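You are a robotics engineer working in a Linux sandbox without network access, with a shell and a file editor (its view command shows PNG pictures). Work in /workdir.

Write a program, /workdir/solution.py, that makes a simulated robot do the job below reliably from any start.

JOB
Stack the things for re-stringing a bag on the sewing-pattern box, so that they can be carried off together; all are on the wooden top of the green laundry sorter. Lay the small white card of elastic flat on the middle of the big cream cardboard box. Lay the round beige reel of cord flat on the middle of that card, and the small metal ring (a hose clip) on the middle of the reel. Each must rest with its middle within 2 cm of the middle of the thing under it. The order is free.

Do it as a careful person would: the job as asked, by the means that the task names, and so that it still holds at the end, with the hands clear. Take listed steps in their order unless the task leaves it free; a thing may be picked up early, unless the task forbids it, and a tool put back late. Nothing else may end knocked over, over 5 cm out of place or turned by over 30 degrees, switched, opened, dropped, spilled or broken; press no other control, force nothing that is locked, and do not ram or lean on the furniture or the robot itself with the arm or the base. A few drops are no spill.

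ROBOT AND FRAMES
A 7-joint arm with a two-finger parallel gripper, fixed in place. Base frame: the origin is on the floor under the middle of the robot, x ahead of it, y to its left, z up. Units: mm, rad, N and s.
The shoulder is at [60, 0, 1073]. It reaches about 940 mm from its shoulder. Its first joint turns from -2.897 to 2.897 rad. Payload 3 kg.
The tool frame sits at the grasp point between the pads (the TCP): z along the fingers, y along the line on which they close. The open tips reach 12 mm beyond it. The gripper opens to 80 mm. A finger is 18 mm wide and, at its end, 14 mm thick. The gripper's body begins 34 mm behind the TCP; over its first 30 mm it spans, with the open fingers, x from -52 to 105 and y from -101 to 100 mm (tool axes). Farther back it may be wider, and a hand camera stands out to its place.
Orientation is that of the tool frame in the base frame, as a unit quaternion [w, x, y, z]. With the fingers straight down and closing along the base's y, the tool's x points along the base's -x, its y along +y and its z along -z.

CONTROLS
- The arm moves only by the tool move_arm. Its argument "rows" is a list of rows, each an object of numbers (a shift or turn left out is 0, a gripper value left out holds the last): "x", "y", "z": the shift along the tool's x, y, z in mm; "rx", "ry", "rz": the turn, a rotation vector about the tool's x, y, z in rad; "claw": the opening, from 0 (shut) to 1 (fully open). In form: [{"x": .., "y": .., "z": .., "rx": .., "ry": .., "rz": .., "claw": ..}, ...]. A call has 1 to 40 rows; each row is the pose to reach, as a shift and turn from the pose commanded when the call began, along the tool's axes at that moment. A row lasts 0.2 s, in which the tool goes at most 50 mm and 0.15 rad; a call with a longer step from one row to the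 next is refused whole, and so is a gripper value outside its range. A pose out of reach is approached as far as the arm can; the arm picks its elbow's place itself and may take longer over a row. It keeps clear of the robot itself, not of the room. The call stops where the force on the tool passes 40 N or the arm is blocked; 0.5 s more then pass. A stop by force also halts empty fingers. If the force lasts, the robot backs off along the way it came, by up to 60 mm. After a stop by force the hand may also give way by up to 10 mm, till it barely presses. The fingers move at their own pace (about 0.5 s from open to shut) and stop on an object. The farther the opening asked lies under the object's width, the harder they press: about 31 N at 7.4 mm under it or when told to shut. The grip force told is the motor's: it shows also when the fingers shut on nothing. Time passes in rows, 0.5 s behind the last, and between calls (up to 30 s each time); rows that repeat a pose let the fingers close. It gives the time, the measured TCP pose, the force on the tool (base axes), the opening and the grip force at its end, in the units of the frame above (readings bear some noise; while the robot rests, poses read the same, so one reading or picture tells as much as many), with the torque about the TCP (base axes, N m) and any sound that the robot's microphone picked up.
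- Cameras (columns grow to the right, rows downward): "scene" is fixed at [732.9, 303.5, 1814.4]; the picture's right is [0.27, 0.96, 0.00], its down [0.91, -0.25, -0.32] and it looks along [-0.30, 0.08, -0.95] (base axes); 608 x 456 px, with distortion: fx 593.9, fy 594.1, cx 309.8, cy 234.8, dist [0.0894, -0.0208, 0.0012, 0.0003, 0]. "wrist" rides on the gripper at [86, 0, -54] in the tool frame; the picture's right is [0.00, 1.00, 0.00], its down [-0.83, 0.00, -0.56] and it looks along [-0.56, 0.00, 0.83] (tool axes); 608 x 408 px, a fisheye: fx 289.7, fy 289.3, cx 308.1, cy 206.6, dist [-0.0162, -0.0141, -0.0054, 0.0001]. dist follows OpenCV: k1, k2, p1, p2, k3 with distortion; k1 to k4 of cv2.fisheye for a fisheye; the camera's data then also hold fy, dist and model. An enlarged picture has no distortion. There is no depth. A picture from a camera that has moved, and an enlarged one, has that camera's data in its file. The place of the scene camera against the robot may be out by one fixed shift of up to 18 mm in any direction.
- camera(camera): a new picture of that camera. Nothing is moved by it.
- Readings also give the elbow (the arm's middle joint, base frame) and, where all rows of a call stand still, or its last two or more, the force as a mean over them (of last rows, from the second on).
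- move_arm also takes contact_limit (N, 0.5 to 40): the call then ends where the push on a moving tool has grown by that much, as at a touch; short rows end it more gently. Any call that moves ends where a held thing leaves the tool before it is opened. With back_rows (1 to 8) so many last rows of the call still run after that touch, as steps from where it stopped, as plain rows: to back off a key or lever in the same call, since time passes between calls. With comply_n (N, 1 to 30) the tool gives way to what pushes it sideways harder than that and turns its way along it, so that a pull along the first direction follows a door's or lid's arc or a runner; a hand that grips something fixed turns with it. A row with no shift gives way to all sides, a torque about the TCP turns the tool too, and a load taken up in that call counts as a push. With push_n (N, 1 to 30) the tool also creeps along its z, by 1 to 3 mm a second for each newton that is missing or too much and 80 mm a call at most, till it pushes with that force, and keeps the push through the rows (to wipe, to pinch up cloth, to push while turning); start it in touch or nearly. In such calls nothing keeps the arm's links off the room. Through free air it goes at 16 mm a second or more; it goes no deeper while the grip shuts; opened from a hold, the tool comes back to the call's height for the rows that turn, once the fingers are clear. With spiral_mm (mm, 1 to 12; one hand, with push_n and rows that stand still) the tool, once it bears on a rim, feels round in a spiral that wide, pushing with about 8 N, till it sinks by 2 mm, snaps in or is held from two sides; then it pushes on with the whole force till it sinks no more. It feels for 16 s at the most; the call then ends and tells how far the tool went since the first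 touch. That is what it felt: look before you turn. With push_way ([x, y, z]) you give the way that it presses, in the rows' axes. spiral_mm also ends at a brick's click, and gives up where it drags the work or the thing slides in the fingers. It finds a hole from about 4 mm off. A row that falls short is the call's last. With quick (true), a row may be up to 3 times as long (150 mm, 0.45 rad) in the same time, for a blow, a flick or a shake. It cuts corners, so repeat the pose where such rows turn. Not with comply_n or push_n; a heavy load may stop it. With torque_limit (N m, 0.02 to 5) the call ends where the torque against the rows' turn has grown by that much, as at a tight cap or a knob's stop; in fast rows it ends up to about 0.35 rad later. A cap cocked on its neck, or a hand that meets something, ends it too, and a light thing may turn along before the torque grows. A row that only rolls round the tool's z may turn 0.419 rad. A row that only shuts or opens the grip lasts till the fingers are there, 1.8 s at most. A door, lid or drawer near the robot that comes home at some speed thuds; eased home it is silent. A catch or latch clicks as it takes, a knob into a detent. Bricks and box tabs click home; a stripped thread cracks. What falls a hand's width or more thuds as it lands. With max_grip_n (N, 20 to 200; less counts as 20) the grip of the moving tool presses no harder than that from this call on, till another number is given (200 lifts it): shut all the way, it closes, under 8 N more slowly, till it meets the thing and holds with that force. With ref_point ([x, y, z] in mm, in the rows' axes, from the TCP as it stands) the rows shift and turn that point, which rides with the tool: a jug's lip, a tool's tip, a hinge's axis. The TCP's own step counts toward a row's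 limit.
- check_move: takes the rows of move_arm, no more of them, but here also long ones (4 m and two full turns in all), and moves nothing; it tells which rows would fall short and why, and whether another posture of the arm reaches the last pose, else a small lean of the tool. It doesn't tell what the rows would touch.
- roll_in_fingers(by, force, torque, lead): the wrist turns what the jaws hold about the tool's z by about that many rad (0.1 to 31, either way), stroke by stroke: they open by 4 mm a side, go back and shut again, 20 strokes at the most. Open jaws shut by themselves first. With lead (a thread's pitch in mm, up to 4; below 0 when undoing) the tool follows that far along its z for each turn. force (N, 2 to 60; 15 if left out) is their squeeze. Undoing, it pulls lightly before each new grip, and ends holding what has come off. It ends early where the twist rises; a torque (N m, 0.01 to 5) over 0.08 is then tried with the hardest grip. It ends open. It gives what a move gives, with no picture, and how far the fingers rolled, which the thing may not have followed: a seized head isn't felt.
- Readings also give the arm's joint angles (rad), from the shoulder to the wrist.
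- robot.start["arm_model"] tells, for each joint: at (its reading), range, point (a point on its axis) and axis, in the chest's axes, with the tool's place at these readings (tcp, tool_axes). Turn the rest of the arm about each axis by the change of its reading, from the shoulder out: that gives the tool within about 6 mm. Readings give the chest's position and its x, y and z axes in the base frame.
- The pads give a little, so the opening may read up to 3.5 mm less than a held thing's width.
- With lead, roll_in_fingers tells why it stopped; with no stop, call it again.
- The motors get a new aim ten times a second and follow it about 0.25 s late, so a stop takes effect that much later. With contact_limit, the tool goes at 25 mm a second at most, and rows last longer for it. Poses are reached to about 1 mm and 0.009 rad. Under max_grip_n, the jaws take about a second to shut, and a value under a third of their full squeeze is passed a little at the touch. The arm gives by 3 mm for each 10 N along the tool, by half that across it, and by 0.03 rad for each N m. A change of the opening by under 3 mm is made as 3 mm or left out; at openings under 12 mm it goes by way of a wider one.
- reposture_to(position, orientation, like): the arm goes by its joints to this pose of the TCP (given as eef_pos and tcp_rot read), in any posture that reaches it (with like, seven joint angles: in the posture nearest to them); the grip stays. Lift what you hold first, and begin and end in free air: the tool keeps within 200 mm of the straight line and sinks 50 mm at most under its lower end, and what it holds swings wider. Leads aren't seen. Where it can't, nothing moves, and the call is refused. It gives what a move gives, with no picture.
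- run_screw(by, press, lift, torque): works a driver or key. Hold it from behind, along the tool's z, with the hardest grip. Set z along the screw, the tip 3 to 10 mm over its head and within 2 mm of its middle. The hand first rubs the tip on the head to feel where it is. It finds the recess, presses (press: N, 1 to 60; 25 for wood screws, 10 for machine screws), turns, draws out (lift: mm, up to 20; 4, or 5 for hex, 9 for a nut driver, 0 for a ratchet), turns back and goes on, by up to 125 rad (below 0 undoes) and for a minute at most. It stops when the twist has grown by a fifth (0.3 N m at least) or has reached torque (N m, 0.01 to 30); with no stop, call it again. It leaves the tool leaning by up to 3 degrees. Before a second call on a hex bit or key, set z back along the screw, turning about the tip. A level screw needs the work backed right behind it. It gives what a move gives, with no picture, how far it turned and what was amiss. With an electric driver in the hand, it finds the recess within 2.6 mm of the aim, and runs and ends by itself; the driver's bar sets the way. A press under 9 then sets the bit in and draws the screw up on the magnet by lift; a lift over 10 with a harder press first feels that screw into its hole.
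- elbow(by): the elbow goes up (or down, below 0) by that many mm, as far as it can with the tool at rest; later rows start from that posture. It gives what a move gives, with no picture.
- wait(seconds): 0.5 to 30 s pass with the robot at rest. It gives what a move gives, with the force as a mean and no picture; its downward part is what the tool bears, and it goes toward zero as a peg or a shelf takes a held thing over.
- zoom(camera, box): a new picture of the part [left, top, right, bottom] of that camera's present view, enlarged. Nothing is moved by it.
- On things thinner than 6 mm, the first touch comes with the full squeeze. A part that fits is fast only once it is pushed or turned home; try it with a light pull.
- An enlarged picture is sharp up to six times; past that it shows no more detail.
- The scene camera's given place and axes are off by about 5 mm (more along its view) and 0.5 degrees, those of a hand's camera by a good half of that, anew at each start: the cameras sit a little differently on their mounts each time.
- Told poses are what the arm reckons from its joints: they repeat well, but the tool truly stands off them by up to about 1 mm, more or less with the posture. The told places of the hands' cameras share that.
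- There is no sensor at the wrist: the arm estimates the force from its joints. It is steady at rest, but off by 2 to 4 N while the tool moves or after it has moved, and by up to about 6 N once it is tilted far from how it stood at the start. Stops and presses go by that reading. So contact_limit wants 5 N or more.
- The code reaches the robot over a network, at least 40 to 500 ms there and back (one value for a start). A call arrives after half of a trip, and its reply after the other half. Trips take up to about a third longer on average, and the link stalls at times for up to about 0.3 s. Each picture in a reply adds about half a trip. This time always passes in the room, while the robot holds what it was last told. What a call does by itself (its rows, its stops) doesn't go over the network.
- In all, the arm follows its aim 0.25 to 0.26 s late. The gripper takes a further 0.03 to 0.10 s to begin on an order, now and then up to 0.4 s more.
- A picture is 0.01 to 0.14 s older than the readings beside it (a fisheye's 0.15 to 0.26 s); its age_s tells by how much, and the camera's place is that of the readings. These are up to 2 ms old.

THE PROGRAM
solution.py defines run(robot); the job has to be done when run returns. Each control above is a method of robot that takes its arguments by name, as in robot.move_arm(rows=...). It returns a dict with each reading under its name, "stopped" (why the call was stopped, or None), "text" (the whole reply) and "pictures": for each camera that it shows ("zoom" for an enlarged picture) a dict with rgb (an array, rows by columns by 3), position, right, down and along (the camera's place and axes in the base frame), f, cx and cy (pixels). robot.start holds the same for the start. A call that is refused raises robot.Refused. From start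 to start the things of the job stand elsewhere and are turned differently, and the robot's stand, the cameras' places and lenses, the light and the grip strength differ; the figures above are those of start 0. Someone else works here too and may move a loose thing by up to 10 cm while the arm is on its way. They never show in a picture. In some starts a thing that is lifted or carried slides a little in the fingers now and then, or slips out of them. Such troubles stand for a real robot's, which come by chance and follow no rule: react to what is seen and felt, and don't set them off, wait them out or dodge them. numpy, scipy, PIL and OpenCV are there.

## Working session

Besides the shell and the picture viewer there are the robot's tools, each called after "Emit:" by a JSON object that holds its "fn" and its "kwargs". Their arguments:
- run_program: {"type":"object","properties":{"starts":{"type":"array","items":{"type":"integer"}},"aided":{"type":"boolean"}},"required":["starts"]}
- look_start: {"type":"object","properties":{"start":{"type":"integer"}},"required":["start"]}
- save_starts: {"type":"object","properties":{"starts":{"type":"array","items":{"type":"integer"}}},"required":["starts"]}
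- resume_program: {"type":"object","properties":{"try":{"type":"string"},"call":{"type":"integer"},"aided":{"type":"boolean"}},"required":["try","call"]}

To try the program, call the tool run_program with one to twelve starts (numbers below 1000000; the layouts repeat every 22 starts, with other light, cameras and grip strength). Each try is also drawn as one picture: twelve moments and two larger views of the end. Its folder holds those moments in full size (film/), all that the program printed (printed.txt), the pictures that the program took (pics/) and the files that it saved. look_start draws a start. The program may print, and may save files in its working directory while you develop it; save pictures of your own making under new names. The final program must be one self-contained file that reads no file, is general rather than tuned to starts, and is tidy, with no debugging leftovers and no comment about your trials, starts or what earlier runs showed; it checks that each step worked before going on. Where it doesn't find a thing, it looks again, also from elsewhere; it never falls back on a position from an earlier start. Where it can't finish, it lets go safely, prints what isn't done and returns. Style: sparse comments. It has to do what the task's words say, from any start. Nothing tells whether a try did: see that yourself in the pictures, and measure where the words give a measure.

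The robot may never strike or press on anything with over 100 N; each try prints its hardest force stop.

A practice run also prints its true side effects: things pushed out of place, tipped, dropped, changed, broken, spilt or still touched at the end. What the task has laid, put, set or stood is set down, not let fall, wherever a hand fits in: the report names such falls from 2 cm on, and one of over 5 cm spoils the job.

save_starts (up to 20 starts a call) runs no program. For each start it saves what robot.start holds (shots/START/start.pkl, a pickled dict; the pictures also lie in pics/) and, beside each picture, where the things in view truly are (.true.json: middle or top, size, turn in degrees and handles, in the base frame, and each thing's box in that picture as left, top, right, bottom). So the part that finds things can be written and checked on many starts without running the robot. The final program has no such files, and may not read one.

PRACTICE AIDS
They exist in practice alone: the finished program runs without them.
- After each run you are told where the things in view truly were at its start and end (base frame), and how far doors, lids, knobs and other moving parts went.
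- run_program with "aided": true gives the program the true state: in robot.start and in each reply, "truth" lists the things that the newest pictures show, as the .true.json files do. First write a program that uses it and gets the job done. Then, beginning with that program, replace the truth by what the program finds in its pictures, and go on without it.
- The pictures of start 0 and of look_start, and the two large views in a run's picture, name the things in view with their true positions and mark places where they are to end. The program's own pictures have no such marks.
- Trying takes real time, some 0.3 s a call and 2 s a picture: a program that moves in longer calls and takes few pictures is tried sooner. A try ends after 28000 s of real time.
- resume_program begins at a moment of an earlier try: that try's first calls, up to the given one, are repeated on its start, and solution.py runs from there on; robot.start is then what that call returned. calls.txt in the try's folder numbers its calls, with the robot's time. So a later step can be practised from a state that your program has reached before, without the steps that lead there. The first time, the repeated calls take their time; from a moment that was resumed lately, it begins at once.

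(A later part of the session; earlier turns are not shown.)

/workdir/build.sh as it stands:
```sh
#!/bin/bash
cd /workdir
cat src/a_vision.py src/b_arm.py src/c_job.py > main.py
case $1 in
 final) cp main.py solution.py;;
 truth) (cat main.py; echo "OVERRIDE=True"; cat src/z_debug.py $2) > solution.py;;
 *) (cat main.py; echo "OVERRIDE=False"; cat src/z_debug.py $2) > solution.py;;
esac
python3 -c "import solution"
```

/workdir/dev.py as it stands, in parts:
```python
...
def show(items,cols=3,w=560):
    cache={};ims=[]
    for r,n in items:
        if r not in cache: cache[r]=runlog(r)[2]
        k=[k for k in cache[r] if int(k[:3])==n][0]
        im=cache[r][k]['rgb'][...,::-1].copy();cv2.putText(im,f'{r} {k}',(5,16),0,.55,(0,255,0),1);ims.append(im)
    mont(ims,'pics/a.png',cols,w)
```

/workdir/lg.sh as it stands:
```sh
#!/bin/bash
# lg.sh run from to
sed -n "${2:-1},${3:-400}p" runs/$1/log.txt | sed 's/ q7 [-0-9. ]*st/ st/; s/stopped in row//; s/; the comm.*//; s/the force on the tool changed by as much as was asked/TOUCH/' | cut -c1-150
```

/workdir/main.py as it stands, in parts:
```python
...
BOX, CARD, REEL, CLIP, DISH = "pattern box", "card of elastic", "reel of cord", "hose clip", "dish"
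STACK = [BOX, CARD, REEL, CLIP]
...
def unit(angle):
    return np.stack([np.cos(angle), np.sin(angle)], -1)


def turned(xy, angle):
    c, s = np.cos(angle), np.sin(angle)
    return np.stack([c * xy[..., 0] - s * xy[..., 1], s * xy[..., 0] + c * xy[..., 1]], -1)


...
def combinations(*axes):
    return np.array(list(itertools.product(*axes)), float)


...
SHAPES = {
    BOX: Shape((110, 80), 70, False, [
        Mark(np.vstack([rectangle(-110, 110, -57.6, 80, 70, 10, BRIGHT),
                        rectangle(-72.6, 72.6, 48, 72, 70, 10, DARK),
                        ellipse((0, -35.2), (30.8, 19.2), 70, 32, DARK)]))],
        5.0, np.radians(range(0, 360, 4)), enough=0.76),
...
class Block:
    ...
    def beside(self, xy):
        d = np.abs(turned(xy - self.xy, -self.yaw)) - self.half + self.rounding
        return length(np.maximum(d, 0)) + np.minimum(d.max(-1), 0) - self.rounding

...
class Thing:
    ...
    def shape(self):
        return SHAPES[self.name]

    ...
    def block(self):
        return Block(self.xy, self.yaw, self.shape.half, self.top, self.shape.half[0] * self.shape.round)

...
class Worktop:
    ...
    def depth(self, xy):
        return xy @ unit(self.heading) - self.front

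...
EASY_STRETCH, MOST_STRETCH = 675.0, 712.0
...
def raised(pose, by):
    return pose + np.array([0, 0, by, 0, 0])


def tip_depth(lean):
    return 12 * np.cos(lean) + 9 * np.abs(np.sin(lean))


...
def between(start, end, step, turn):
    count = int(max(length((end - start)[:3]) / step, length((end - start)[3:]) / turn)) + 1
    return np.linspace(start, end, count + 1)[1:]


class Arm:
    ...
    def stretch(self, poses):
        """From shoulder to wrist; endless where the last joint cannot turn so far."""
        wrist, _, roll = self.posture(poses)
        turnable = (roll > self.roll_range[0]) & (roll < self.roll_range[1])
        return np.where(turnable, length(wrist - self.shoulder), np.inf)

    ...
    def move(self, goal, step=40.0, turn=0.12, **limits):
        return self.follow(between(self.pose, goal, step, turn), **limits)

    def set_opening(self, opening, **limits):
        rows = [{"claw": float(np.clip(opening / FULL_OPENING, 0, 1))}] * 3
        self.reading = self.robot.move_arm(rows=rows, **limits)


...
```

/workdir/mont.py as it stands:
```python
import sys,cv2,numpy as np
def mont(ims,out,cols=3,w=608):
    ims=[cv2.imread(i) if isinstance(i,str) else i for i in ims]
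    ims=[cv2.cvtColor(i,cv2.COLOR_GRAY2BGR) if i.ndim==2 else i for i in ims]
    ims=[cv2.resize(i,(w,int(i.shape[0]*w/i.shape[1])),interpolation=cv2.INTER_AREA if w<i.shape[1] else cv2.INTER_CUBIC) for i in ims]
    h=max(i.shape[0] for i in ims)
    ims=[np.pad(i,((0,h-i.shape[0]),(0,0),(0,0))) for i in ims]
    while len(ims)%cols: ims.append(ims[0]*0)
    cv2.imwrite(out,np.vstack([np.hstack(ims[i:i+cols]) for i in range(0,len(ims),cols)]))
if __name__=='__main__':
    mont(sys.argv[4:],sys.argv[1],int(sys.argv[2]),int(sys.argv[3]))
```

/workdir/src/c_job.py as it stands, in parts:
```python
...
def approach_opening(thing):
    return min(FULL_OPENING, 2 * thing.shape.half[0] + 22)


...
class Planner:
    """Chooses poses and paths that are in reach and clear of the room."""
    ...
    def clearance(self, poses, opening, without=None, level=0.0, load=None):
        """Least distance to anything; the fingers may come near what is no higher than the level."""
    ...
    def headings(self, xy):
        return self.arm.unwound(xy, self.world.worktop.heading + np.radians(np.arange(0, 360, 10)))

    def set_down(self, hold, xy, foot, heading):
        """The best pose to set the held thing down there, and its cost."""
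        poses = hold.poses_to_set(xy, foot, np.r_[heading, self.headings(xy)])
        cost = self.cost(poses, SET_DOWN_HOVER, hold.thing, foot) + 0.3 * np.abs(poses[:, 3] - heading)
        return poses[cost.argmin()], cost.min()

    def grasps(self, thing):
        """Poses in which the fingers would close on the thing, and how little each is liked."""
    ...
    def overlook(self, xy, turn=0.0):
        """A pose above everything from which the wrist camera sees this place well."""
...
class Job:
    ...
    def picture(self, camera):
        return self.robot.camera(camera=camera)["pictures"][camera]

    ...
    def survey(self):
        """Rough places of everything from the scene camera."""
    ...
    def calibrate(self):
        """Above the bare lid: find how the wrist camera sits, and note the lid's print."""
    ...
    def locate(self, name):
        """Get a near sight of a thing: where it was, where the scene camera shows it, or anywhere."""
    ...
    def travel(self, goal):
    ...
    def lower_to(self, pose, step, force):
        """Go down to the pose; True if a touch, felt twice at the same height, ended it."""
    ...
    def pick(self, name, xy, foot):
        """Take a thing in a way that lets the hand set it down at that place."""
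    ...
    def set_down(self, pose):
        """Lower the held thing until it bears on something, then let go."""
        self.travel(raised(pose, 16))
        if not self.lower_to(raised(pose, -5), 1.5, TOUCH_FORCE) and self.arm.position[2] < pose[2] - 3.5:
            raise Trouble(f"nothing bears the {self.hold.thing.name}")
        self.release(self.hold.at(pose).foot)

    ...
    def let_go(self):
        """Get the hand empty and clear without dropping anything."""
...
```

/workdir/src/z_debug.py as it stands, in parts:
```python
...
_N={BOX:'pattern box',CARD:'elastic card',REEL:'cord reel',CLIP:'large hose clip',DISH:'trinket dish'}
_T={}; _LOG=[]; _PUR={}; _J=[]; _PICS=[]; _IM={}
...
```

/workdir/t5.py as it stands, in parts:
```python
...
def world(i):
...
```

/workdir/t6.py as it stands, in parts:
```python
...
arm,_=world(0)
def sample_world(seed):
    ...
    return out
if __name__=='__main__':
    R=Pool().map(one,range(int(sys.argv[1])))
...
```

```bash
cd /workdir && for r in 007_start2 008_start3 008_start4 008_start5; do echo == $r; n=$(grep -n "not in the fingers" runs/$r/log.txt | head -1 | cut -d: -f1); ./lg.sh $r $((n-4)) $((n+7)) | grep -v "   top\|see.*patt\|dish"| sed 's/ F \[.*\] op/ op/'; done; grep -h "truth moved" runs/00[78]*/log.txt | cut -c1-120; grep -h "held true" runs/00[78]*/log.txt | awk '{print}' | sort | uniq | awk -F'[][]' '{split($2,a," "); if (a[1]>3||a[1]<-3) print}' | head -20
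```

```text
== 007_start2
 37 t70.5 mv3 [360.1 531.4 882.1  65.2   4.9] op 62.5 26.9 st 505.0  
 38 t71.8 mv4 [360.1 530.9 907.3  65.2   4.9] op 62.5 26.6 st 505.0  
 39 t73.3 mv4 [359.5 531.  997.1  65.2   4.9] op 62.5 27.1 st 519.0  
 40 t75.2 mv12 [530.5 493.9 996.6  65.3   5. ] op 0.0 21.1 st 590.0  7: the held thing left the tool
Trying again: the reel of cord is not in the fingers.
 41 t76.8 mv5 [ 530.3  493.4 1037.    65.3    5.1] op 0.0 21.2 st 599.0  
 42 t78.5 mv6 [ 640.4  454.2 1073.    37.9    0. ] op 0.0 21.0 st 681.0  
   see 043_wrist card [655.4 465.4] foot 938 score 0.24 ERR [0.4 0.4] dz 0 dyaw 1
 44 t83.1 mv4 [ 529.3  492.4 1073.4   46.5    0. ] op 0.0 20.9 st 627.0  
== 008_start3
 16 t36.3 mv13 [577.4 301.8 899.3 -43.6   9.8] op 74.9 0.1 st 505.0  
   see 017_wrist card NOT FOUND
 18 t39.1 mv7 [577.  302.  882.6 -44.1   9.8] op 74.9 0.1 st 504.0  
 19 t42.5 mv3 [576.9 302.2 882.8 -44.2  10.1] op 0.0 5.5 st 504.0  
Trying again: the card of elastic is not in the fingers.
 20 t44.2 mv5 [576.6 301.3 922.6 -44.2  10.1] op 0.0 5.7 st 506.0  
 21 t47.4 mv12 [ 577.1  302.2 1073.3   30.3    0.4] op 0.0 5.9 st 550.0  
   see 022_wrist card [610.7 217.3] foot 868 score 0.20 ERR [-0.3  2.3] dz 0 dyaw 1
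   see 022_wrist card [610.7 217.3] foot 868 score 0.20 ERR [-0.3  2.3] dz 0 dyaw 1
 23 t50.5 mv3 [ 577.2  302.2 1073.2   30.1    0.4] op 74.9 0.2 st 550.0  
 24 t54.1 mv13 [610.  217.  957.5 -45.2   9.8] op 74.9 0.0 st 499.0  
== 008_start4
   see 018_wrist card [603.2 189.1] foot 868 score 0.22 ERR [0.2 0.1] dz 0 dyaw -0
 19 t35.0 mv15 [603.3 188.4 885.8  44.9   0.2] op 75.0 0.1 st 487.0  15: TOUCH
 20 t37.0 mv3 [603.3 188.2 885.8  45.    0.1] op 49.0 19.6 st 487.0  
 21 t38.5 mv4 [603.3 188.3 910.5  44.9   0.1] op 31.0 0.2 st 488.0  4: the held thing left the tool
Trying again: the card of elastic is not in the fingers.
 22 t40.1 mv5 [603.2 188.6 950.5  45.    0.3] op 0.6 0.0 st 493.0  
 23 t41.7 mv5 [ 603.7  188.7 1073.    18.9   -0.1] op 0.6 0.0 st 530.0  
   see 024_wrist card [604.2 187.6] foot 868 score 0.21 ERR [ 0.2 -1.4] dz 0 dyaw 0
   see 024_wrist card [604.2 187.4] foot 868 score 0.21 ERR [ 0.2 -1.6] dz 0 dyaw -0
 25 t44.3 mv4 [ 525.7  109.2 1073.3   13.6    0.3] op 0.6 0.1 st 441.0  
   see 026_wrist card [604.6 187. ] foot 868 score 0.19 ERR [ 0.6 -2. ] dz 0 dyaw -0
== 008_start5
 50 t89.0 mv10 [480.5 455.5 884.3  44.9  25.3] op 79.9 0.1 st 460.0  
 51 t90.8 mv3 [480.5 455.4 884.3  44.9  25.3] op 62.4 27.8 st 460.0  
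 52 t92.2 mv4 [480.4 455.2 909.3  44.9  25.3] op 62.0 28.6 st 452.0  
 53 t93.5 mv5 [479.1 455.1 977.7  45.   25.4] op 30.7 0.1 st 454.0  4: the held thing left the tool
Trying again: the reel of cord is not in the fingers.
 54 t95.0 mv5 [ 479.1  455.1 1018.1   45.    25.5] op 0.0 0.1 st 460.0  
 55 t96.7 mv5 [ 520.3  585.7 1072.    51.7    0. ] op 0.0 0.1 st 688.0  
   see 056_wrist card [588.4 660.3] foot 938 score 0.28 ERR [-0.6 -0.7] dz 0 dyaw -0
 57 t100.9 mv5 [ 479.6  454.6 1073.7   47.3   -0.2] op 0.0 0.1 st 571.0  
   truth moved elastic card [576.0, 301.0, 873.0] [611.0, 215.0, 873.0] 44.0 0
   truth moved elastic card [728.0, 288.0, 873.0] [721.0, 234.0, 873.0] 43.0 0
   truth moved elastic card [516.0, 241.0, 873.0] [568.0, 265.0, 873.0] 50.0 0
   truth moved elastic card [568.0, 265.0, 873.0] [582.0, 271.0, 873.0] 51.0 0
   held true-model [ 3.2 -0.1] 0.0 tilt 0
   held true-model [ 3.2 -1. ] -12.8 tilt 25
   held true-model [ 3.3 -0.4] -0.6 tilt 0
   held true-model [ 3.7 -1.4] -13.2 tilt 25
   held true-model [ 3.8 -0.3] -0.2 tilt 0
   held true-model [ 4.1 -0.9] -12.2 tilt 24
   held true-model [ 4.1 -1.3] -12.7 tilt 25
   held true-model [ 4.3 -1. ] -13.0 tilt 25
   held true-model [ 4.5 -1.2] -12.7 tilt 25
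```

```bash
cd /workdir && cat > src/x_drag.py <<'E'

def _tr(n):
    t=_T[_N[n]]; return t['centre'],t['yaw'],t['tilt']
def _run(robot):
    j=Job(robot); j.survey(); j.calibrate(); a=j.arm
    for name,lean,opening,way in ((CLIP,0,80,(0,-35)),(CLIP,.45,80,(0,35)),(CLIP,.45,80,(30,0)),(CLIP,.2,0,(-30,0)),(REEL,0,0,(35,0)),(REEL,.5,80,(0,35)),(CARD,.3,80,(-35,0)),(CARD,0,0,(-35,0)),(BOX,0,0,(30,0))):
        j.locate(name); t=j.things[name]; before=_tr(name)
        a.set_opening(opening)
        h=np.pi/4
        xy=t.xy-(opening>0)*47*unit(h+np.pi/2)*(-1 if name==CARD else 1)
        p=np.array([*xy,t.top+tip_depth(lean),h,lean])
        j.travel(raised(p,15))
        j.lower_to(raised(p,-5),1.5,6)
        q=raised(a.pose,-2.5); a.move(q,1.5); f0=a.reading['ft_force']
        q[:2]+=turned(np.array(way,float),h); a.move(q,5); f1=a.reading['ft_force']
        a.move(raised(q,30),10); j.picture('wrist')
        print(name[:4],lean,opening,way,'dz',round(q[2]-p[2],1),f0,f1,'moved',turned(np.subtract(_tr(name)[0],before[0])[:2],-h),_tr(name)[1]-before[1],_tr(name)[2])
E
./build.sh dev src/x_drag.py
```

```text
(no output)
```

Emit:
{"fn": "run_program", "kwargs": {"starts": [6], "aided": true}}

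```text
start 6: the program ran to its end; ended at 175 s after 94 calls; force stops 1, the hardest at 40 N; side effects: none; picture: runs/009_start6/film.png
truly, at the start (base frame, mm): elastic card middle [722.0, 356.0, 873.0], turned 45.0 degrees; pattern box middle [492.0, 482.0, 903.0], turned 140.0 degrees; cord reel middle [331.0, 426.0, 878.0], turned 130.0 degrees; large hose clip middle [617.0, 194.0, 872.0], turned 39.0 degrees; coin middle [282.0, 609.0, 877.0], turned 155.0 degrees; coin middle [244.0, 598.0, 877.0], turned 75.0 degrees; door key middle [261.0, 615.0, 880.0], turned 105.0 degrees; trinket dish middle [261.0, 614.0, 880.0], turned 75.0 degrees; coin middle [249.0, 634.0, 879.0], turned 114.0 degrees; sorter left drawer middle [284.0, 600.0, 751.0], slid to 0.0 (shut 0.0, open 257.0)
truly, at the end (base frame, mm): elastic card middle [702.0, 336.0, 873.0], turned 44.0 degrees; pattern box middle [511.0, 511.0, 903.0], turned 133.0 degrees; cord reel middle [363.0, 422.0, 878.0], turned 131.0 degrees; large hose clip middle [630.0, 179.0, 872.0], turned 40.0 degrees; coin middle [282.0, 609.0, 877.0], turned 155.0 degrees; sorter middle drawer middle [548.0, 336.0, 751.0], slid to 0.0 (shut 0.0, open 257.0); door key middle [261.0, 615.0, 880.0], turned 105.0 degrees; trinket dish middle [261.0, 614.0, 880.0], turned 75.0 degrees; coin middle [244.0, 598.0, 877.0], turned 75.0 degrees; coin middle [249.0, 634.0, 879.0], turned 114.0 degrees; sorter left drawer middle [284.0, 600.0, 751.0], slid to 0.0 (shut 0.0, open 257.0); colour catcher box middle [804.0, 218.0, 948.0], turned -46.0 degrees; colour catcher box middle [844.0, 258.0, 948.0], turned -42.0 degrees
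truly, parts that move: sorter left drawer slides from 0 (shut) to 257 (open) mm: 0 at the start, 0 to 0 on the way, 0 at the end; sorter middle drawer slides from 0 (shut) to 257 (open) mm: 0 at the start, 0 to 0 on the way, 0 at the end; sorter right drawer slides from 0 (shut) to 257 (open) mm: 0 at the start, 0 to 0 on the way, 0 at the end
hose 0 80 (0, -35) dz -2.8 [-1.7, -0.7, 6.5] [-2.2, 3.2, 10.9] moved [ -0.7 -33.2] 0.0 0
hose 0.45 80 (0, 35) dz -3.4 [-1.5, -2.0, 5.7] [-0.2, -0.6, 1.0] moved [-0.7 14.8] 0.0 0
hose 0.45 80 (30, 0) dz -3.0 [-0.1, -0.6, 5.9] [-1.3, -3.9, 9.3] moved [29.  -0.7] 1.0 0
hose 0.2 0 (-30, 0) dz -2.9 [1.2, 0.8, 6.0] [0.8, 1.6, 11.2] moved [-29.   -0.7] 0.0 0
reel 0 0 (35, 0) dz -7.8 [-0.6, -0.9, 1.8] [-0.5, -0.5, 1.5] moved [ 19.1 -57.3] 2.0 0
reel 0.5 80 (0, 35) dz -3.0 [2.1, -2.2, 7.0] [3.6, -6.2, 11.4] moved [ 0.7 31.8] -1.0 0
card 0.3 80 (-35, 0) dz 9.7 [0.1, -2.3, 6.1] [0.2, -0.1, 1.1] moved [0. 0.] 0.0 0
card 0 0 (-35, 0) dz -3.1 [-0.9, -1.4, 6.3] [2.6, 3.2, 10.0] moved [-28.3  -0. ] -1.0 0
patt 0 0 (30, 0) dz -2.7 [-1.4, -0.9, 6.8] [-4.0, -1.7, 10.3] moved [28.3  0. ] -2.0 0
```

```bash
cd /workdir && grep -n "passed\|40 N\|truth moved" runs/009_start6/log.txt | cut -c1-200; n=$(grep -n "^reel 0.5" runs/009_start6/log.txt | cut -d: -f1);  ./lg.sh 009_start6 $n $((n+16)) | grep -v "   top\|   see"
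```

```text
23:   truth moved large hose clip [617.0, 194.0, 872.0] [641.0, 171.0, 872.0] 39.0 0
35:   truth moved large hose clip [641.0, 170.0, 872.0] [629.0, 180.0, 872.0] 39.0 0
36: 25 t47.1 mv9 [659.3 149.6 891.6  45.2  26.1] F [-0.2, -0.6, 1.0] op 79.9 0.0 q7 -1.278 -1.24 st 475.0 stopped in row 6: the force on the tool passed its limit at 40 N (the readings are from af 
47:   truth moved large hose clip [629.0, 180.0, 872.0] [650.0, 200.0, 872.0] 40.0 0
59:   truth moved large hose clip [651.0, 201.0, 872.0] [631.0, 180.0, 872.0] 40.0 1
70:   truth moved cord reel [331.0, 426.0, 878.0] [385.0, 399.0, 878.0] 132.0 0
87:   truth moved cord reel [385.0, 398.0, 878.0] [364.0, 421.0, 878.0] 131.0 0
114:   truth moved elastic card [722.0, 356.0, 873.0] [703.0, 337.0, 873.0] 44.0 0
129:   truth moved pattern box [491.0, 491.0, 903.0] [511.0, 511.0, 903.0] 133.0 0
reel 0.5 80 (0, 35) dz -3.0 [2.1, -2.2, 7.0] [3.6, -6.2, 11.4] moved [ 0.7 31.8] -1.0 0
 66 t119.8 mv5 [ 390.6  389.7 1073.6   45.4   28.2] F [0.3, -0.6, 0.6] op 79.9 0.0 st 365.0  
 67 t122.9 mv9 [ 701.2  345.9 1072.5   28.4   -0. ] F [0.4, -0.5, 0.9] op 79.9 0.0 st 673.0  
 69 t125.4 mv3 [ 701.3  345.8 1072.7   28.4    0.1] F [0.5, -0.6, 0.8] op 79.9 0.0 st 673.0  
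 70 t129.9 mv19 [686.4 388.2 907.8  44.7  17.2] F [0.5, -1.2, 1.1] op 79.9 0.0 st 594.0  
 71 t131.6 mv15 [686.6 387.7 904.2  44.8  17.2] F [0.8, -0.9, 1.9] op 79.9 0.1 st 593.0  5: TOUCH
 72 t132.9 mv13 [686.8 387.8 904.3  45.3  17.1] F [-0.1, -2.6, 4.1] op 79.9 0.0 st 594.0  4: TOUCH
 73 t134.2 mv3 [686.4 387.8 903.1  45.3  17. ] F [0.1, -2.3, 6.1] op 79.9 0.0 st 594.0  
 74 t136.4 mv8 [662.2 363.4 900.1  45.   17.3] F [0.2, -0.1, 1.1] op 79.9 0.0 st 560.0  
 75 t138.1 mv5 [662.1 363.1 932.2  45.5  17.2] F [-0.4, -0.4, -0.1] op 79.9 0.1 st 561.0  
card 0.3 80 (-35, 0) dz 9.7 [0.1, -2.3, 6.1] [0.2, -0.1, 1.1] moved [0. 0.] 0.0 0
 77 t139.9 mv5 [ 702.7  345.  1072.9   28.2   -0.1] F [-0.7, -0.4, 0.1] op 79.9 0.1 st 675.0  
```

```bash
cd /workdir && cat > t7.py <<'E'
from t6 import *
cases=[(1,REEL),(9,CLIP),(15,CLIP),(27,CARD),(28,REEL),(35,CARD),(36,CLIP),(37,CLIP),(44,CLIP),(57,REEL),(61,REEL),(64,CLIP),(68,CARD),(80,CLIP),(81,CLIP),(84,REEL),(97,CLIP),(102,REEL),(106,REEL),(109,REEL),(122,CARD),(134,CLIP),(143,REEL),(178,REEL),(191,CLIP)]
def best(P,poses,op,n):
    ok=np.maximum(arm.stretch(poses),arm.stretch(raised(poses,60)))<MOST_STRETCH
    if not ok.any(): return -99,0,0
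    c=np.concatenate([P.clearance(p,op,n,868) for p in np.array_split(poses[ok],ok.sum()//300+1)]);return tuple(int(x) for x in (c.max(),*np.degrees(poses[ok][c.argmax(),3:])))
def f(c):
    seed,n=c;W,a=sample_world(seed);P=Planner(arm,W);t=W.things[n]
    for m in STACK[1:STACK.index(n)]: W.things.pop(m)
    g=best(P,P.grasps(t)[0],approach_opening(t),n)
    out=[]
    for op,sides in((0,[0]),(80,[-47,47])):
        h,l,s,k=combinations(P.headings(t.xy),np.radians(np.arange(-45,41,5)),sides,range(8)).T
        xy=t.xy+turned(unit(k*np.pi/4)*(np.array(t.shape.half[:1]*2)-(3 if n==CLIP else 8)),t.yaw)+s[:,None]*unit(h+np.pi/2)
        out.append(best(P,np.column_stack([xy,t.top-1+tip_depth(l),h,l]),op,n))
    return seed,n[:4],g,out
if __name__=='__main__':
    for r in Pool().map(f,cases): print(*r)
E
./build.sh dev; time python3 t7.py
```

```text
1 reel (3, 205, -40) [(14, 25, 35), (29, 35, 29)]
9 hose (3, 45, 10) [(9, 45, 10), (15, 184, -10)]
15 hose (8, 225, -20) [(14, 225, -25), (20, 235, -20)]
27 card (-1, 225, -35) [(15, 35, 20), (23, 45, 25)]
28 reel (-5, 195, -45) [(6, 195, -40), (30, 35, 29)]
35 card (-1, 45, 0) [(30, 185, -35), (38, 45, 25)]
36 hose (-12, 175, -45) [(-2, 175, -45), (17, 145, -45)]
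37 hose (1, 165, -25) [(10, 175, -25), (23, 185, -20)]
44 hose (0, 165, 0) [(5, -4, -5), (23, 5, 0)]
57 reel (5, 24, 25) [(15, 24, 20), (24, 34, 25)]
61 reel (-1, 125, -25) [(11, -64, -5), (25, -54, -10)]
64 hose (-2, 175, -29) [(4, -4, 35), (13, 25, 25)]
68 card (-1, 44, 14) [(12, 35, 29), (17, 44, 29)]
80 hose (-1, 204, -45) [(9, 194, -35), (20, 215, -45)]
81 hose (-13, 175, -29) [(-7, 175, -35), (5, -75, -5)]
84 reel (-2, 194, -29) [(8, 215, -25), (10, 164, -25)]
97 hose (-5, 194, -45) [(0, 204, -45), (24, 45, 29)]
102 reel (-4, 195, -45) [(12, 195, -45), (33, 45, 29)]
106 reel (3, 185, -29) [(21, 185, -20), (19, 175, -25)]
109 reel (1, 245, -25) [(12, 245, -29), (21, 45, 29)]
122 card (4, 225, -25) [(10, 204, -25), (9, 225, -25)]
134 hose (0, 14, 25) [(3, 205, -29), (9, 245, -25)]
143 reel (5, 235, -5) [(31, 245, -14), (33, 125, -14)]
178 reel (-7, 195, -29) [(3, 65, 29), (18, 45, 25)]
191 hose (-5, 195, -29) [(-2, 195, -29), (4, 54, 29)]
real	0m57.:00s
user	1m44.303s
sys	0m5.965s
```

```bash
cd /workdir && cat > src/x_drop.py <<'E'

def _tr(n):
    t=_T[_N[n]]; return t['centre'],t['yaw'],t['tilt']
def _run(robot):
    j=Job(robot); j.survey(); j.calibrate(); a=j.arm
    rng=np.random.default_rng(int(abs(robot.start['pictures']['scene']['position'][0])*10))
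    for name in (CARD,REEL,CLIP):
      for k in range(3):
        try:
            j.locate(name); t=j.things[name]; box=j.things[BOX]
            if t.foot>900: break
            j.pick(name,box.xy,box.top)
            pose,_=j.planner.set_down(j.hold,box.xy,box.top+{CARD:0,REEL:10,CLIP:30}[name],a.pose[3]); pose=raised(pose,35)
            back=a.pose; back[2]=pose[2]; j.travel(back)
            path=np.linspace(back,pose,200); d=box.block.beside(path[:,:2]); want=rng.uniform(-10,SHAPES[name].half[0]+15)
            i=np.abs(d-want).argmin(); P=between(back,path[i],30,.12); Q=between(path[i],pose,30,.12)
            rows=a.rows(np.vstack([P,Q]))
            rows[min(len(P)+1,len(rows)-1)]['claw']=1.0
            a.reading=robot.move_arm(rows=rows); j.hold=None
            robot.wait(seconds=2)
            j.travel(j.planner.overlook(path[i,:2])); j.picture('wrist'); n=robot.n
            c,y,tilt=_tr(name)
            print(name[:4],'pic',n,'aim',round(want),'->',c,'tilt',tilt,'beside',box.block.beside(np.array(c[:2])).round(),'depth',j.world.worktop.depth(np.array(c[:2])).round())
            j.things[name]=Thing(name,np.array(c[:2]),868.)
            if 10<tilt<170 or c[2]<860: break
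        except Trouble as e:
            print(e); j.let_go()
E
./build.sh truth src/x_drop.py
```

```text
(no output)
```

Emit:
{"fn": "run_program", "kwargs": {"starts": [6,10,23], "aided": true}}

```text
start 6: the program ran to its end; ended at 148 s after 86 calls; force stops 0; side effects: cord reel was dropped, not set down; picture: runs/010_start6/film.png
truly, at the start (base frame, mm): elastic card middle [722.0, 356.0, 873.0], turned 45.0 degrees; pattern box middle [492.0, 482.0, 903.0], turned 140.0 degrees; cord reel middle [331.0, 426.0, 878.0], turned 130.0 degrees; large hose clip middle [617.0, 194.0, 872.0], turned 39.0 degrees; coin middle [282.0, 609.0, 877.0], turned 155.0 degrees; coin middle [244.0, 598.0, 877.0], turned 75.0 degrees; door key middle [261.0, 615.0, 880.0], turned 105.0 degrees; trinket dish middle [261.0, 614.0, 880.0], turned 75.0 degrees; coin middle [249.0, 634.0, 879.0], turned 114.0 degrees; sorter left drawer middle [284.0, 600.0, 751.0], slid to 0.0 (shut 0.0, open 257.0)
truly, at the end (base frame, mm): elastic card middle [772.0, 367.0, 873.0], turned 48.0 degrees; pattern box middle [492.0, 482.0, 903.0], turned 139.0 degrees; cord reel middle [440.0, 441.0, 948.0], turned 132.0 degrees; large hose clip middle [529.0, 401.0, 942.0], turned 38.0 degrees; sorter middle drawer middle [548.0, 336.0, 751.0], slid to 0.0 (shut 0.0, open 257.0); colour catcher box middle [800.0, 221.0, 948.0], turned -45.0 degrees; colour catcher box middle [842.0, 260.0, 948.0], turned -43.0 degrees; coin middle [282.0, 609.0, 877.0], turned 155.0 degrees; door key middle [261.0, 615.0, 880.0], turned 105.0 degrees; trinket dish middle [261.0, 614.0, 880.0], turned 75.0 degrees; coin middle [244.0, 598.0, 877.0], turned 75.0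 degrees; coin middle [249.0, 634.0, 879.0], turned 114.0 degrees
truly, parts that move: sorter left drawer slides from 0 (shut) to 257 (open) mm: 0 at the start, 0 to 0 on the way, 0 at the end; sorter middle drawer slides from 0 (shut) to 257 (open) mm: 0 at the start, 0 to 0 on the way, 0 at the end; sorter right drawer slides from 0 (shut) to 257 (open) mm: 0 at the start, 0 to 0 on the way, 0 at the end
the card of elastic has been moved
the hand does not fit round the card of elastic
the hand does not fit round the card of elastic
reel pic 36 aim 27 -> [367.0, 412.0, 878.0] tilt 180 beside 54.0 depth 69.0
reel pic 51 aim 27 -> [381.0, 398.0, 878.0] tilt 0 beside 56.0 depth 68.0
reel pic 66 aim 14 -> [440.0, 441.0, 948.0] tilt 0 beside -15.0 depth 140.0
hose pic 83 aim 7 -> [529.0, 401.0, 942.0] tilt 0 beside -29.0 depth 174.0

start 10: the program ran to its end; ended at 150 s after 69 calls; force stops 0; side effects: elastic card was let fall 3 cm into its place; picture: runs/010_start10/film.png
truly, at the start (base frame, mm): elastic card middle [657.0, 507.0, 873.0], turned 45.0 degrees; pattern box middle [342.0, 568.0, 903.0], turned -127.0 degrees; cord reel middle [162.0, 668.0, 878.0], turned 68.0 degrees; large hose clip middle [528.0, 359.0, 872.0], turned 42.0 degrees
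truly, at the end (base frame, mm): elastic card middle [419.0, 545.0, 943.0], turned 53.0 degrees; pattern box middle [342.0, 568.0, 903.0], turned -127.0 degrees; cord reel middle [301.0, 590.0, 948.0], turned 68.0 degrees; large hose clip middle [391.0, 512.0, 942.0], turned 42.0 degrees; sorter middle drawer middle [513.0, 442.0, 751.0], slid to 0.0 (shut 0.0, open 257.0); coin middle [214.0, 820.0, 877.0], turned 155.0 degrees; coin middle [176.0, 810.0, 877.0], turned 75.0 degrees; door key middle [192.0, 826.0, 880.0], turned 105.0 degrees; trinket dish middle [192.0, 826.0, 880.0], turned 75.0 degrees; colour catcher box middle [765.0, 327.0, 948.0], turned -45.0 degrees; coin middle [181.0, 846.0, 879.0], turned 114.0 degrees
truly, parts that move: sorter left drawer slides from 0 (shut) to 257 (open) mm: 0 at the start, 0 to 0 on the way, 0 at the end; sorter middle drawer slides from 0 (shut) to 257 (open) mm: 0 at the start, 0 to 0 on the way, 0 at the end; sorter right drawer slides from 0 (shut) to 257 (open) mm: 0 at the start, 0 to 0 on the way, 0 at the end
the card of elastic has been moved
card pic 30 aim 19 -> [419.0, 545.0, 943.0] tilt 0 beside -5.0 depth 147.0
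reel pic 47 aim 6 -> [301.0, 590.0, 948.0] tilt 0 beside -34.0 depth 94.0
hose pic 66 aim 20 -> [391.0, 512.0, 942.0] tilt 0 beside -7.0 depth 103.0

start 23: the program ran to its end; ended at 112 s after 59 calls; force stops 0; side effects: elastic card was let fall 3 cm into its place; picture: runs/010_start23/film.png
truly, at the start (base frame, mm): elastic card middle [681.0, 44.0, 873.0], turned 45.0 degrees; pattern box middle [559.0, 346.0, 903.0], turned -128.0 degrees; cord reel middle [481.0, 604.0, 878.0], turned -98.0 degrees; large hose clip middle [616.0, 145.0, 872.0], turned 134.0 degrees; colour catcher box middle [871.0, 80.0, 948.0], turned -45.0 degrees
truly, at the end (base frame, mm): elastic card middle [587.0, 272.0, 943.0], turned 45.0 degrees; pattern box middle [559.0, 346.0, 903.0], turned -128.0 degrees; cord reel middle [544.0, 400.0, 948.0], turned -98.0 degrees; large hose clip middle [574.0, 290.0, 952.0], turned 139.0 degrees; coin middle [359.0, 534.0, 877.0], turned 155.0 degrees; colour catcher box middle [871.0, 80.0, 948.0], turned -45.0 degrees; door key middle [337.0, 540.0, 880.0], turned 105.0 degrees; trinket dish middle [337.0, 539.0, 880.0], turned 75.0 degrees; coin middle [321.0, 523.0, 877.0], turned 75.0 degrees; colour catcher box middle [912.0, 119.0, 948.0], turned -43.0 degrees; coin middle [326.0, 559.0, 879.0], turned 114.0 degrees; sorter left drawer middle [354.0, 459.0, 751.0], slid to 0.0 (shut 0.0, open 257.0)
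truly, parts that move: sorter middle drawer slides from 0 (shut) to 257 (open) mm: 0 at the start, 0 to 0 on the way, 0 at the end; sorter left drawer slides from 0 (shut) to 257 (open) mm: 0 at the start, 0 to 0 on the way, 0 at the end; sorter right drawer slides from 0 (shut) to 257 (open) mm: 0 at the start, 0 to 0 on the way, 0 at the end
card pic 20 aim 22 -> [587.0, 272.0, 943.0] tilt 0 beside -12.0 depth 174.0
reel pic 37 aim -6 -> [544.0, 400.0, 948.0] tilt 0 beside -35.0 depth 234.0
hose pic 56 aim -4 -> [574.0, 290.0, 952.0] tilt 0 beside -34.0 depth 176.0
```

```bash
cd /workdir && grep "see.*reel" runs/010_start6/log.txt | sed -n 6,14p | cut -c1-120; sed -i 's/want=rng.uniform(-10,SHAPES\[name\].half\[0\]+15)/want=rng.uniform(27,SHAPES[name].half[0]+32)/; s/for k in range(3):/for k in range(4):/' src/x_drop.py; ./build.sh truth src/x_drop.py; python3 -c "
from dev import *
show([('010_start6',36),('010_start6',83)],2,608)"
```

```text
   see 028_wrist reel [330.2 425.5] foot 868 score 0.22 ERR [-0.8 -0.5] dz 0 dyaw 0
   see 038_wrist reel NOT FOUND
   see 038_wrist reel NOT FOUND
   see 041_wrist reel NOT FOUND
   see 043_wrist reel NOT FOUND
   see 053_wrist reel [379.2 397. ] foot 868 score 0.38 ERR [-1.8 -1. ] dz 0 dyaw 0
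   see 053_wrist reel [379.2 397. ] foot 868 score 0.38 ERR [-1.8 -1. ] dz 0 dyaw 0
   see 056_wrist reel [378.9 397. ] foot 868 score 0.36 ERR [-2.1 -1. ] dz 0 dyaw 0
   see 058_wrist reel [379.9 397.6] foot 868 score 0.17 ERR [-1.1 -0.4] dz 0 dyaw 0
```

View /workdir/pics/a.png

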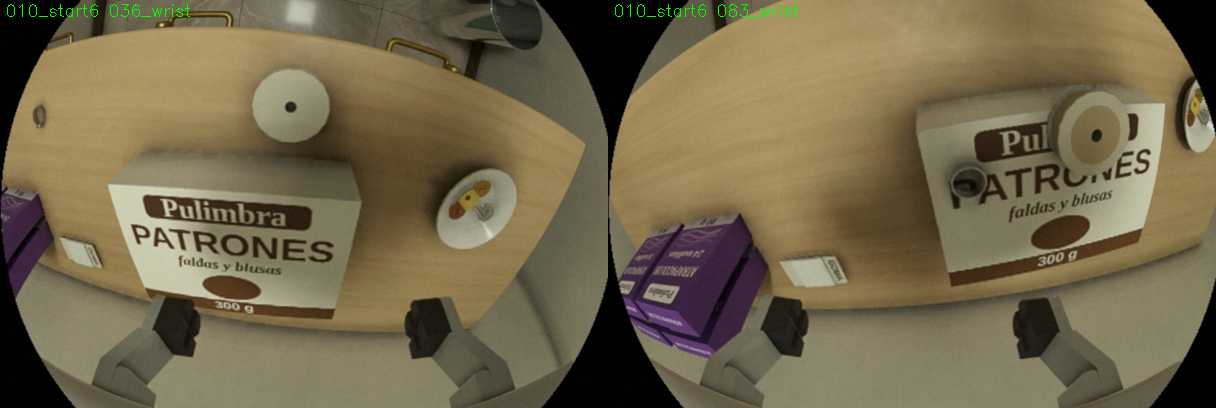

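Emit:
{"fn": "run_program", "kwargs": {"starts": [8,11,24,25], "aided": true}}

```text
start 8: the program ran to its end; ended at 164 s after 89 calls; force stops 0; side effects: cord reel was dropped, not set down; cord reel doesn't lie flat; elastic card was let fall 3 cm into its place; picture: runs/011_start8/film.png
truly, at the start (base frame, mm): elastic card middle [694.0, 260.0, 873.0], turned 45.0 degrees; pattern box middle [508.0, 440.0, 903.0], turned 122.0 degrees; cord reel middle [334.0, 590.0, 878.0], turned -43.0 degrees; large hose clip middle [718.0, 455.0, 872.0], turned 145.0 degrees
truly, at the end (base frame, mm): elastic card middle [589.0, 361.0, 943.0], turned 45.0 degrees; pattern box middle [508.0, 440.0, 903.0], turned 122.0 degrees; cord reel middle [409.0, 542.0, 900.0], turned 31.0 degrees; large hose clip middle [555.0, 446.0, 942.0], turned 149.0 degrees; colour catcher box middle [871.0, 292.0, 948.0], turned -45.0 degrees; colour catcher box middle [912.0, 331.0, 948.0], turned -43.0 degrees; coin middle [342.0, 763.0, 877.0], turned 155.0 degrees; coin middle [304.0, 752.0, 877.0], turned 75.0 degrees; door key middle [320.0, 769.0, 880.0], turned 105.0 degrees; trinket dish middle [320.0, 769.0, 880.0], turned 75.0 degrees
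truly, parts that move: sorter middle drawer slides from 0 (shut) to 257 (open) mm: 0 at the start, 0 to 0 on the way, 0 at the end; sorter left drawer slides from 0 (shut) to 257 (open) mm: 0 at the start, 0 to 0 on the way, 0 at the end; sorter right drawer slides from 0 (shut) to 257 (open) mm: 0 at the start, 0 to 0 on the way, 0 at the end
card pic 20 aim 28 -> [589.0, 361.0, 943.0] tilt 0 beside -0.0 depth 89.0
reel pic 37 aim 50 -> [380.0, 571.0, 878.0] tilt 180 beside 69.0 depth 90.0
reel pic 52 aim 48 -> [409.0, 542.0, 900.0] tilt 90 beside 29.0 depth 89.0
hose pic 69 aim 32 -> [631.0, 460.0, 872.0] tilt 0 beside 35.0 depth 188.0
hose pic 86 aim 41 -> [555.0, 446.0, 942.0] tilt 0 beside -37.0 depth 124.0

start 11: the program ran to its end; ended at 152 s after 84 calls; force stops 0; side effects: cord reel was dropped, not set down; hose clip was dropped, not set down; elastic card was dropped, not set down; elastic card doesn't lie flat; cord reel doesn't lie flat; elastic card was let fall 7 cm into its place; picture: runs/011_start11/film.png
truly, at the start (base frame, mm): elastic card middle [583.0, 240.0, 873.0], turned 45.0 degrees; pattern box middle [501.0, 600.0, 903.0], turned 54.0 degrees; cord reel middle [335.0, 404.0, 878.0], turned -144.0 degrees; large hose clip middle [619.0, 463.0, 872.0], turned 90.0 degrees; coin middle [186.0, 729.0, 877.0], turned 75.0 degrees; door key middle [202.0, 745.0, 880.0], turned 105.0 degrees; trinket dish middle [202.0, 745.0, 880.0], turned 75.0 degrees; coin middle [224.0, 740.0, 877.0], turned 155.0 degrees; coin middle [191.0, 765.0, 879.0], turned 114.0 degrees
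truly, at the end (base frame, mm): elastic card middle [543.0, 492.0, 906.0], turned 54.0 degrees; pattern box middle [501.0, 600.0, 903.0], turned 54.0 degrees; cord reel middle [411.0, 486.0, 902.0], turned 176.0 degrees; large hose clip middle [564.0, 529.0, 872.0], turned 118.0 degrees; colour catcher box middle [765.0, 256.0, 948.0], turned -45.0 degrees; colour catcher box middle [806.0, 295.0, 948.0], turned -43.0 degrees; coin middle [224.0, 740.0, 877.0], turned 155.0 degrees
truly, parts that move: sorter middle drawer slides from 0 (shut) to 257 (open) mm: 0 at the start, 0 to 0 on the way, 0 at the end; sorter left drawer slides from 0 (shut) to 257 (open) mm: 0 at the start, 0 to 0 on the way, 0 at the end; sorter right drawer slides from 0 (shut) to 257 (open) mm: 0 at the start, 0 to 0 on the way, 0 at the end
card pic 20 aim 39 -> [543.0, 492.0, 906.0] tilt 63 beside 17.0 depth 248.0
reel pic 35 aim 37 -> [392.0, 473.0, 878.0] tilt 180 beside 57.0 depth 129.0
reel pic 50 aim 51 -> [411.0, 486.0, 902.0] tilt 75 beside 35.0 depth 151.0
hose pic 71 aim 44 -> [564.0, 529.0, 872.0] tilt 0 beside 13.0 depth 289.0
the hand does not fit round the hose clip
the hand does not fit round the hose clip
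the hand does not fit round the hose clip

start 24: the program ran to its end; ended at 127 s after 53 calls; force stops 0; side effects: cord reel was dropped, not set down; hose clip was dropped, not set down; elastic card was dropped, not set down; cord reel doesn't lie flat; elastic card was let fall 8 cm into its place; picture: runs/011_start24/film.png
truly, at the start (base frame, mm): elastic card middle [426.0, 402.0, 873.0], turned 45.0 degrees; pattern box middle [656.0, 467.0, 903.0], turned 68.0 degrees; cord reel middle [360.0, 531.0, 878.0], turned 146.0 degrees; large hose clip middle [713.0, 211.0, 872.0], turned 106.0 degrees; coin middle [234.0, 659.0, 877.0], turned 75.0 degrees; coin middle [273.0, 670.0, 877.0], turned 155.0 degrees; door key middle [251.0, 675.0, 880.0], turned 105.0 degrees; trinket dish middle [251.0, 675.0, 880.0], turned 75.0 degrees; coin middle [240.0, 695.0, 879.0], turned 114.0 degrees; sorter left drawer middle [284.0, 671.0, 751.0], slid to 0.0 (shut 0.0, open 257.0)
truly, at the end (base frame, mm): elastic card middle [503.0, 426.0, 873.0], turned 58.0 degrees; pattern box middle [656.0, 467.0, 903.0], turned 68.0 degrees; cord reel middle [566.0, 535.0, 900.0], turned -115.0 degrees; large hose clip middle [684.0, 327.0, 881.0], turned 27.0 degrees; colour catcher box middle [800.0, 292.0, 948.0], turned -45.0 degrees; colour catcher box middle [842.0, 331.0, 948.0], turned -43.0 degrees; colour catcher box middle [895.0, 204.0, 948.0], turned -42.0 degrees; colour catcher box middle [934.0, 240.0, 948.0], turned -47.0 degrees
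truly, parts that move: sorter left drawer slides from 0 (shut) to 257 (open) mm: 0 at the start, 0 to 0 on the way, 0 at the end; sorter middle drawer slides from 0 (shut) to 257 (open) mm: 0 at the start, 0 to 0 on the way, 0 at the end
card pic 20 aim 57 -> [525.0, 435.0, 906.0] tilt 49 beside 29.0 depth 144.0
reel pic 35 aim 55 -> [566.0, 535.0, 900.0] tilt 90 beside 29.0 depth 243.0
hose pic 53 aim 41 -> [684.0, 327.0, 881.0] tilt 90 beside 9.0 depth 179.0

start 25: the program ran to its end; ended at 149 s after 82 calls; force stops 0; side effects: pattern box was pushed out of place; hose clip was dropped, not set down; cord reel was dropped, not set down; elastic card was let fall 3 cm into its place; picture: runs/011_start25/film.png
truly, at the start (base frame, mm): elastic card middle [576.0, 301.0, 873.0], turned 45.0 degrees; pattern box middle [508.0, 639.0, 903.0], turned 96.0 degrees; cord reel middle [334.0, 494.0, 878.0], turned -133.0 degrees; large hose clip middle [762.0, 486.0, 872.0], turned 82.0 degrees; coin middle [258.0, 727.0, 877.0], turned 75.0 degrees; coin middle [297.0, 737.0, 877.0], turned 155.0 degrees; door key middle [275.0, 743.0, 880.0], turned 105.0 degrees; trinket dish middle [275.0, 743.0, 880.0], turned 75.0 degrees; coin middle [264.0, 763.0, 879.0], turned 114.0 degrees; sorter left drawer middle [319.0, 636.0, 751.0], slid to 0.0 (shut 0.0, open 257.0)
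truly, at the end (base frame, mm): elastic card middle [481.0, 589.0, 943.0], turned -101.0 degrees; pattern box middle [451.0, 693.0, 903.0], turned 96.0 degrees; cord reel middle [365.0, 553.0, 900.0], turned 141.0 degrees; large hose clip middle [568.0, 630.0, 872.0], turned 81.0 degrees; coin middle [297.0, 737.0, 877.0], turned 155.0 degrees; door key middle [275.0, 743.0, 880.0], turned 105.0 degrees; trinket dish middle [275.0, 743.0, 880.0], turned 75.0 degrees; coin middle [258.0, 727.0, 877.0], turned 75.0 degrees; coin middle [264.0, 763.0, 879.0], turned 114.0 degrees
truly, parts that move: sorter left drawer slides from 0 (shut) to 257 (open) mm: 0 at the start, 0 to 0 on the way, 0 at the end; sorter middle drawer slides from 0 (shut) to 257 (open) mm: 0 at the start, 0 to 0 on the way, 0 at the end; sorter right drawer slides from 0 (shut) to 257 (open) mm: 0 at the start, 0 to 0 on the way, 0 at the end
card pic 20 aim 48 -> [512.0, 479.0, 873.0] tilt 180 beside 50.0 depth 168.0
card pic 35 aim 29 -> [481.0, 589.0, 943.0] tilt 180 beside -3.0 depth 225.0
reel pic 52 aim 52 -> [365.0, 553.0, 900.0] tilt 90 beside 29.0 depth 117.0
hose pic 69 aim 44 -> [568.0, 630.0, 872.0] tilt 180 beside 30.0 depth 314.0
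the hand does not fit round the hose clip
the hand does not fit round the hose clip
the hand does not fit round the hose clip
```

```bash
cd /workdir && n=$(grep -n "truth moved pattern" runs/011_start25/log.txt | head -1 | cut -d: -f1); ./lg.sh 011_start25 $((n-6)) $((n+6)) | grep -v "   top"; grep "truth moved pattern" runs/011_start25/log.txt; python3 -c "
from dev import *
show([('011_start8',52),('011_start11',20),('011_start11',71),('011_start24',20),('011_start24',35),('011_start24',53),('011_start25',20),('011_start25',52),('011_start8',69)],3,520)"
```

```text
sed: invalid option -- '6'
Usage: sed [OPTION]... {script-only-if-no-other-script} [input-file]...

  -n, --quiet, --silent
                 suppress automatic printing of pattern space
      --debug
                 annotate program execution
  -e script, --expression=script
                 add the script to the commands to be executed
  -f script-file, --file=script-file
                 add the contents of script-file to the commands to be executed
  --follow-symlinks
                 follow symlinks when processing in place
  -i[SUFFIX], --in-place[=SUFFIX]
                 edit files in place (makes backup if SUFFIX supplied)
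  -l N, --line-length=N
                 specify the desired line-wrap length for the 'l' command
  --posix
                 disable all GNU extensions.
  -E, -r, --regexp-extended
                 use extended regular expressions in the script
                 (for portability use POSIX -E).
  -s, --separate
                 consider files as separate rather than as a single,
                 continuous long stream.
      --sandbox
                 operate in sandbox mode (disable e/r/w commands).
  -u, --unbuffered
                 load minimal amounts of data from the input files and flush
                 the output buffers more often
  -z, --null-data
                 separate lines by NUL characters
      --help     display this help and exit
      --version  output version information and exit

If no -e, --expression, -f, or --file option is given, then the first
non-option argument is taken as the sed script to interpret.  All
remaining arguments are names of input files; if no input files are
specified, then the standard input is read.

GNU sed home page: <https://www.gnu.org/software/sed/>.
General help using GNU software: <https://www.gnu.org/gethelp/>.
```

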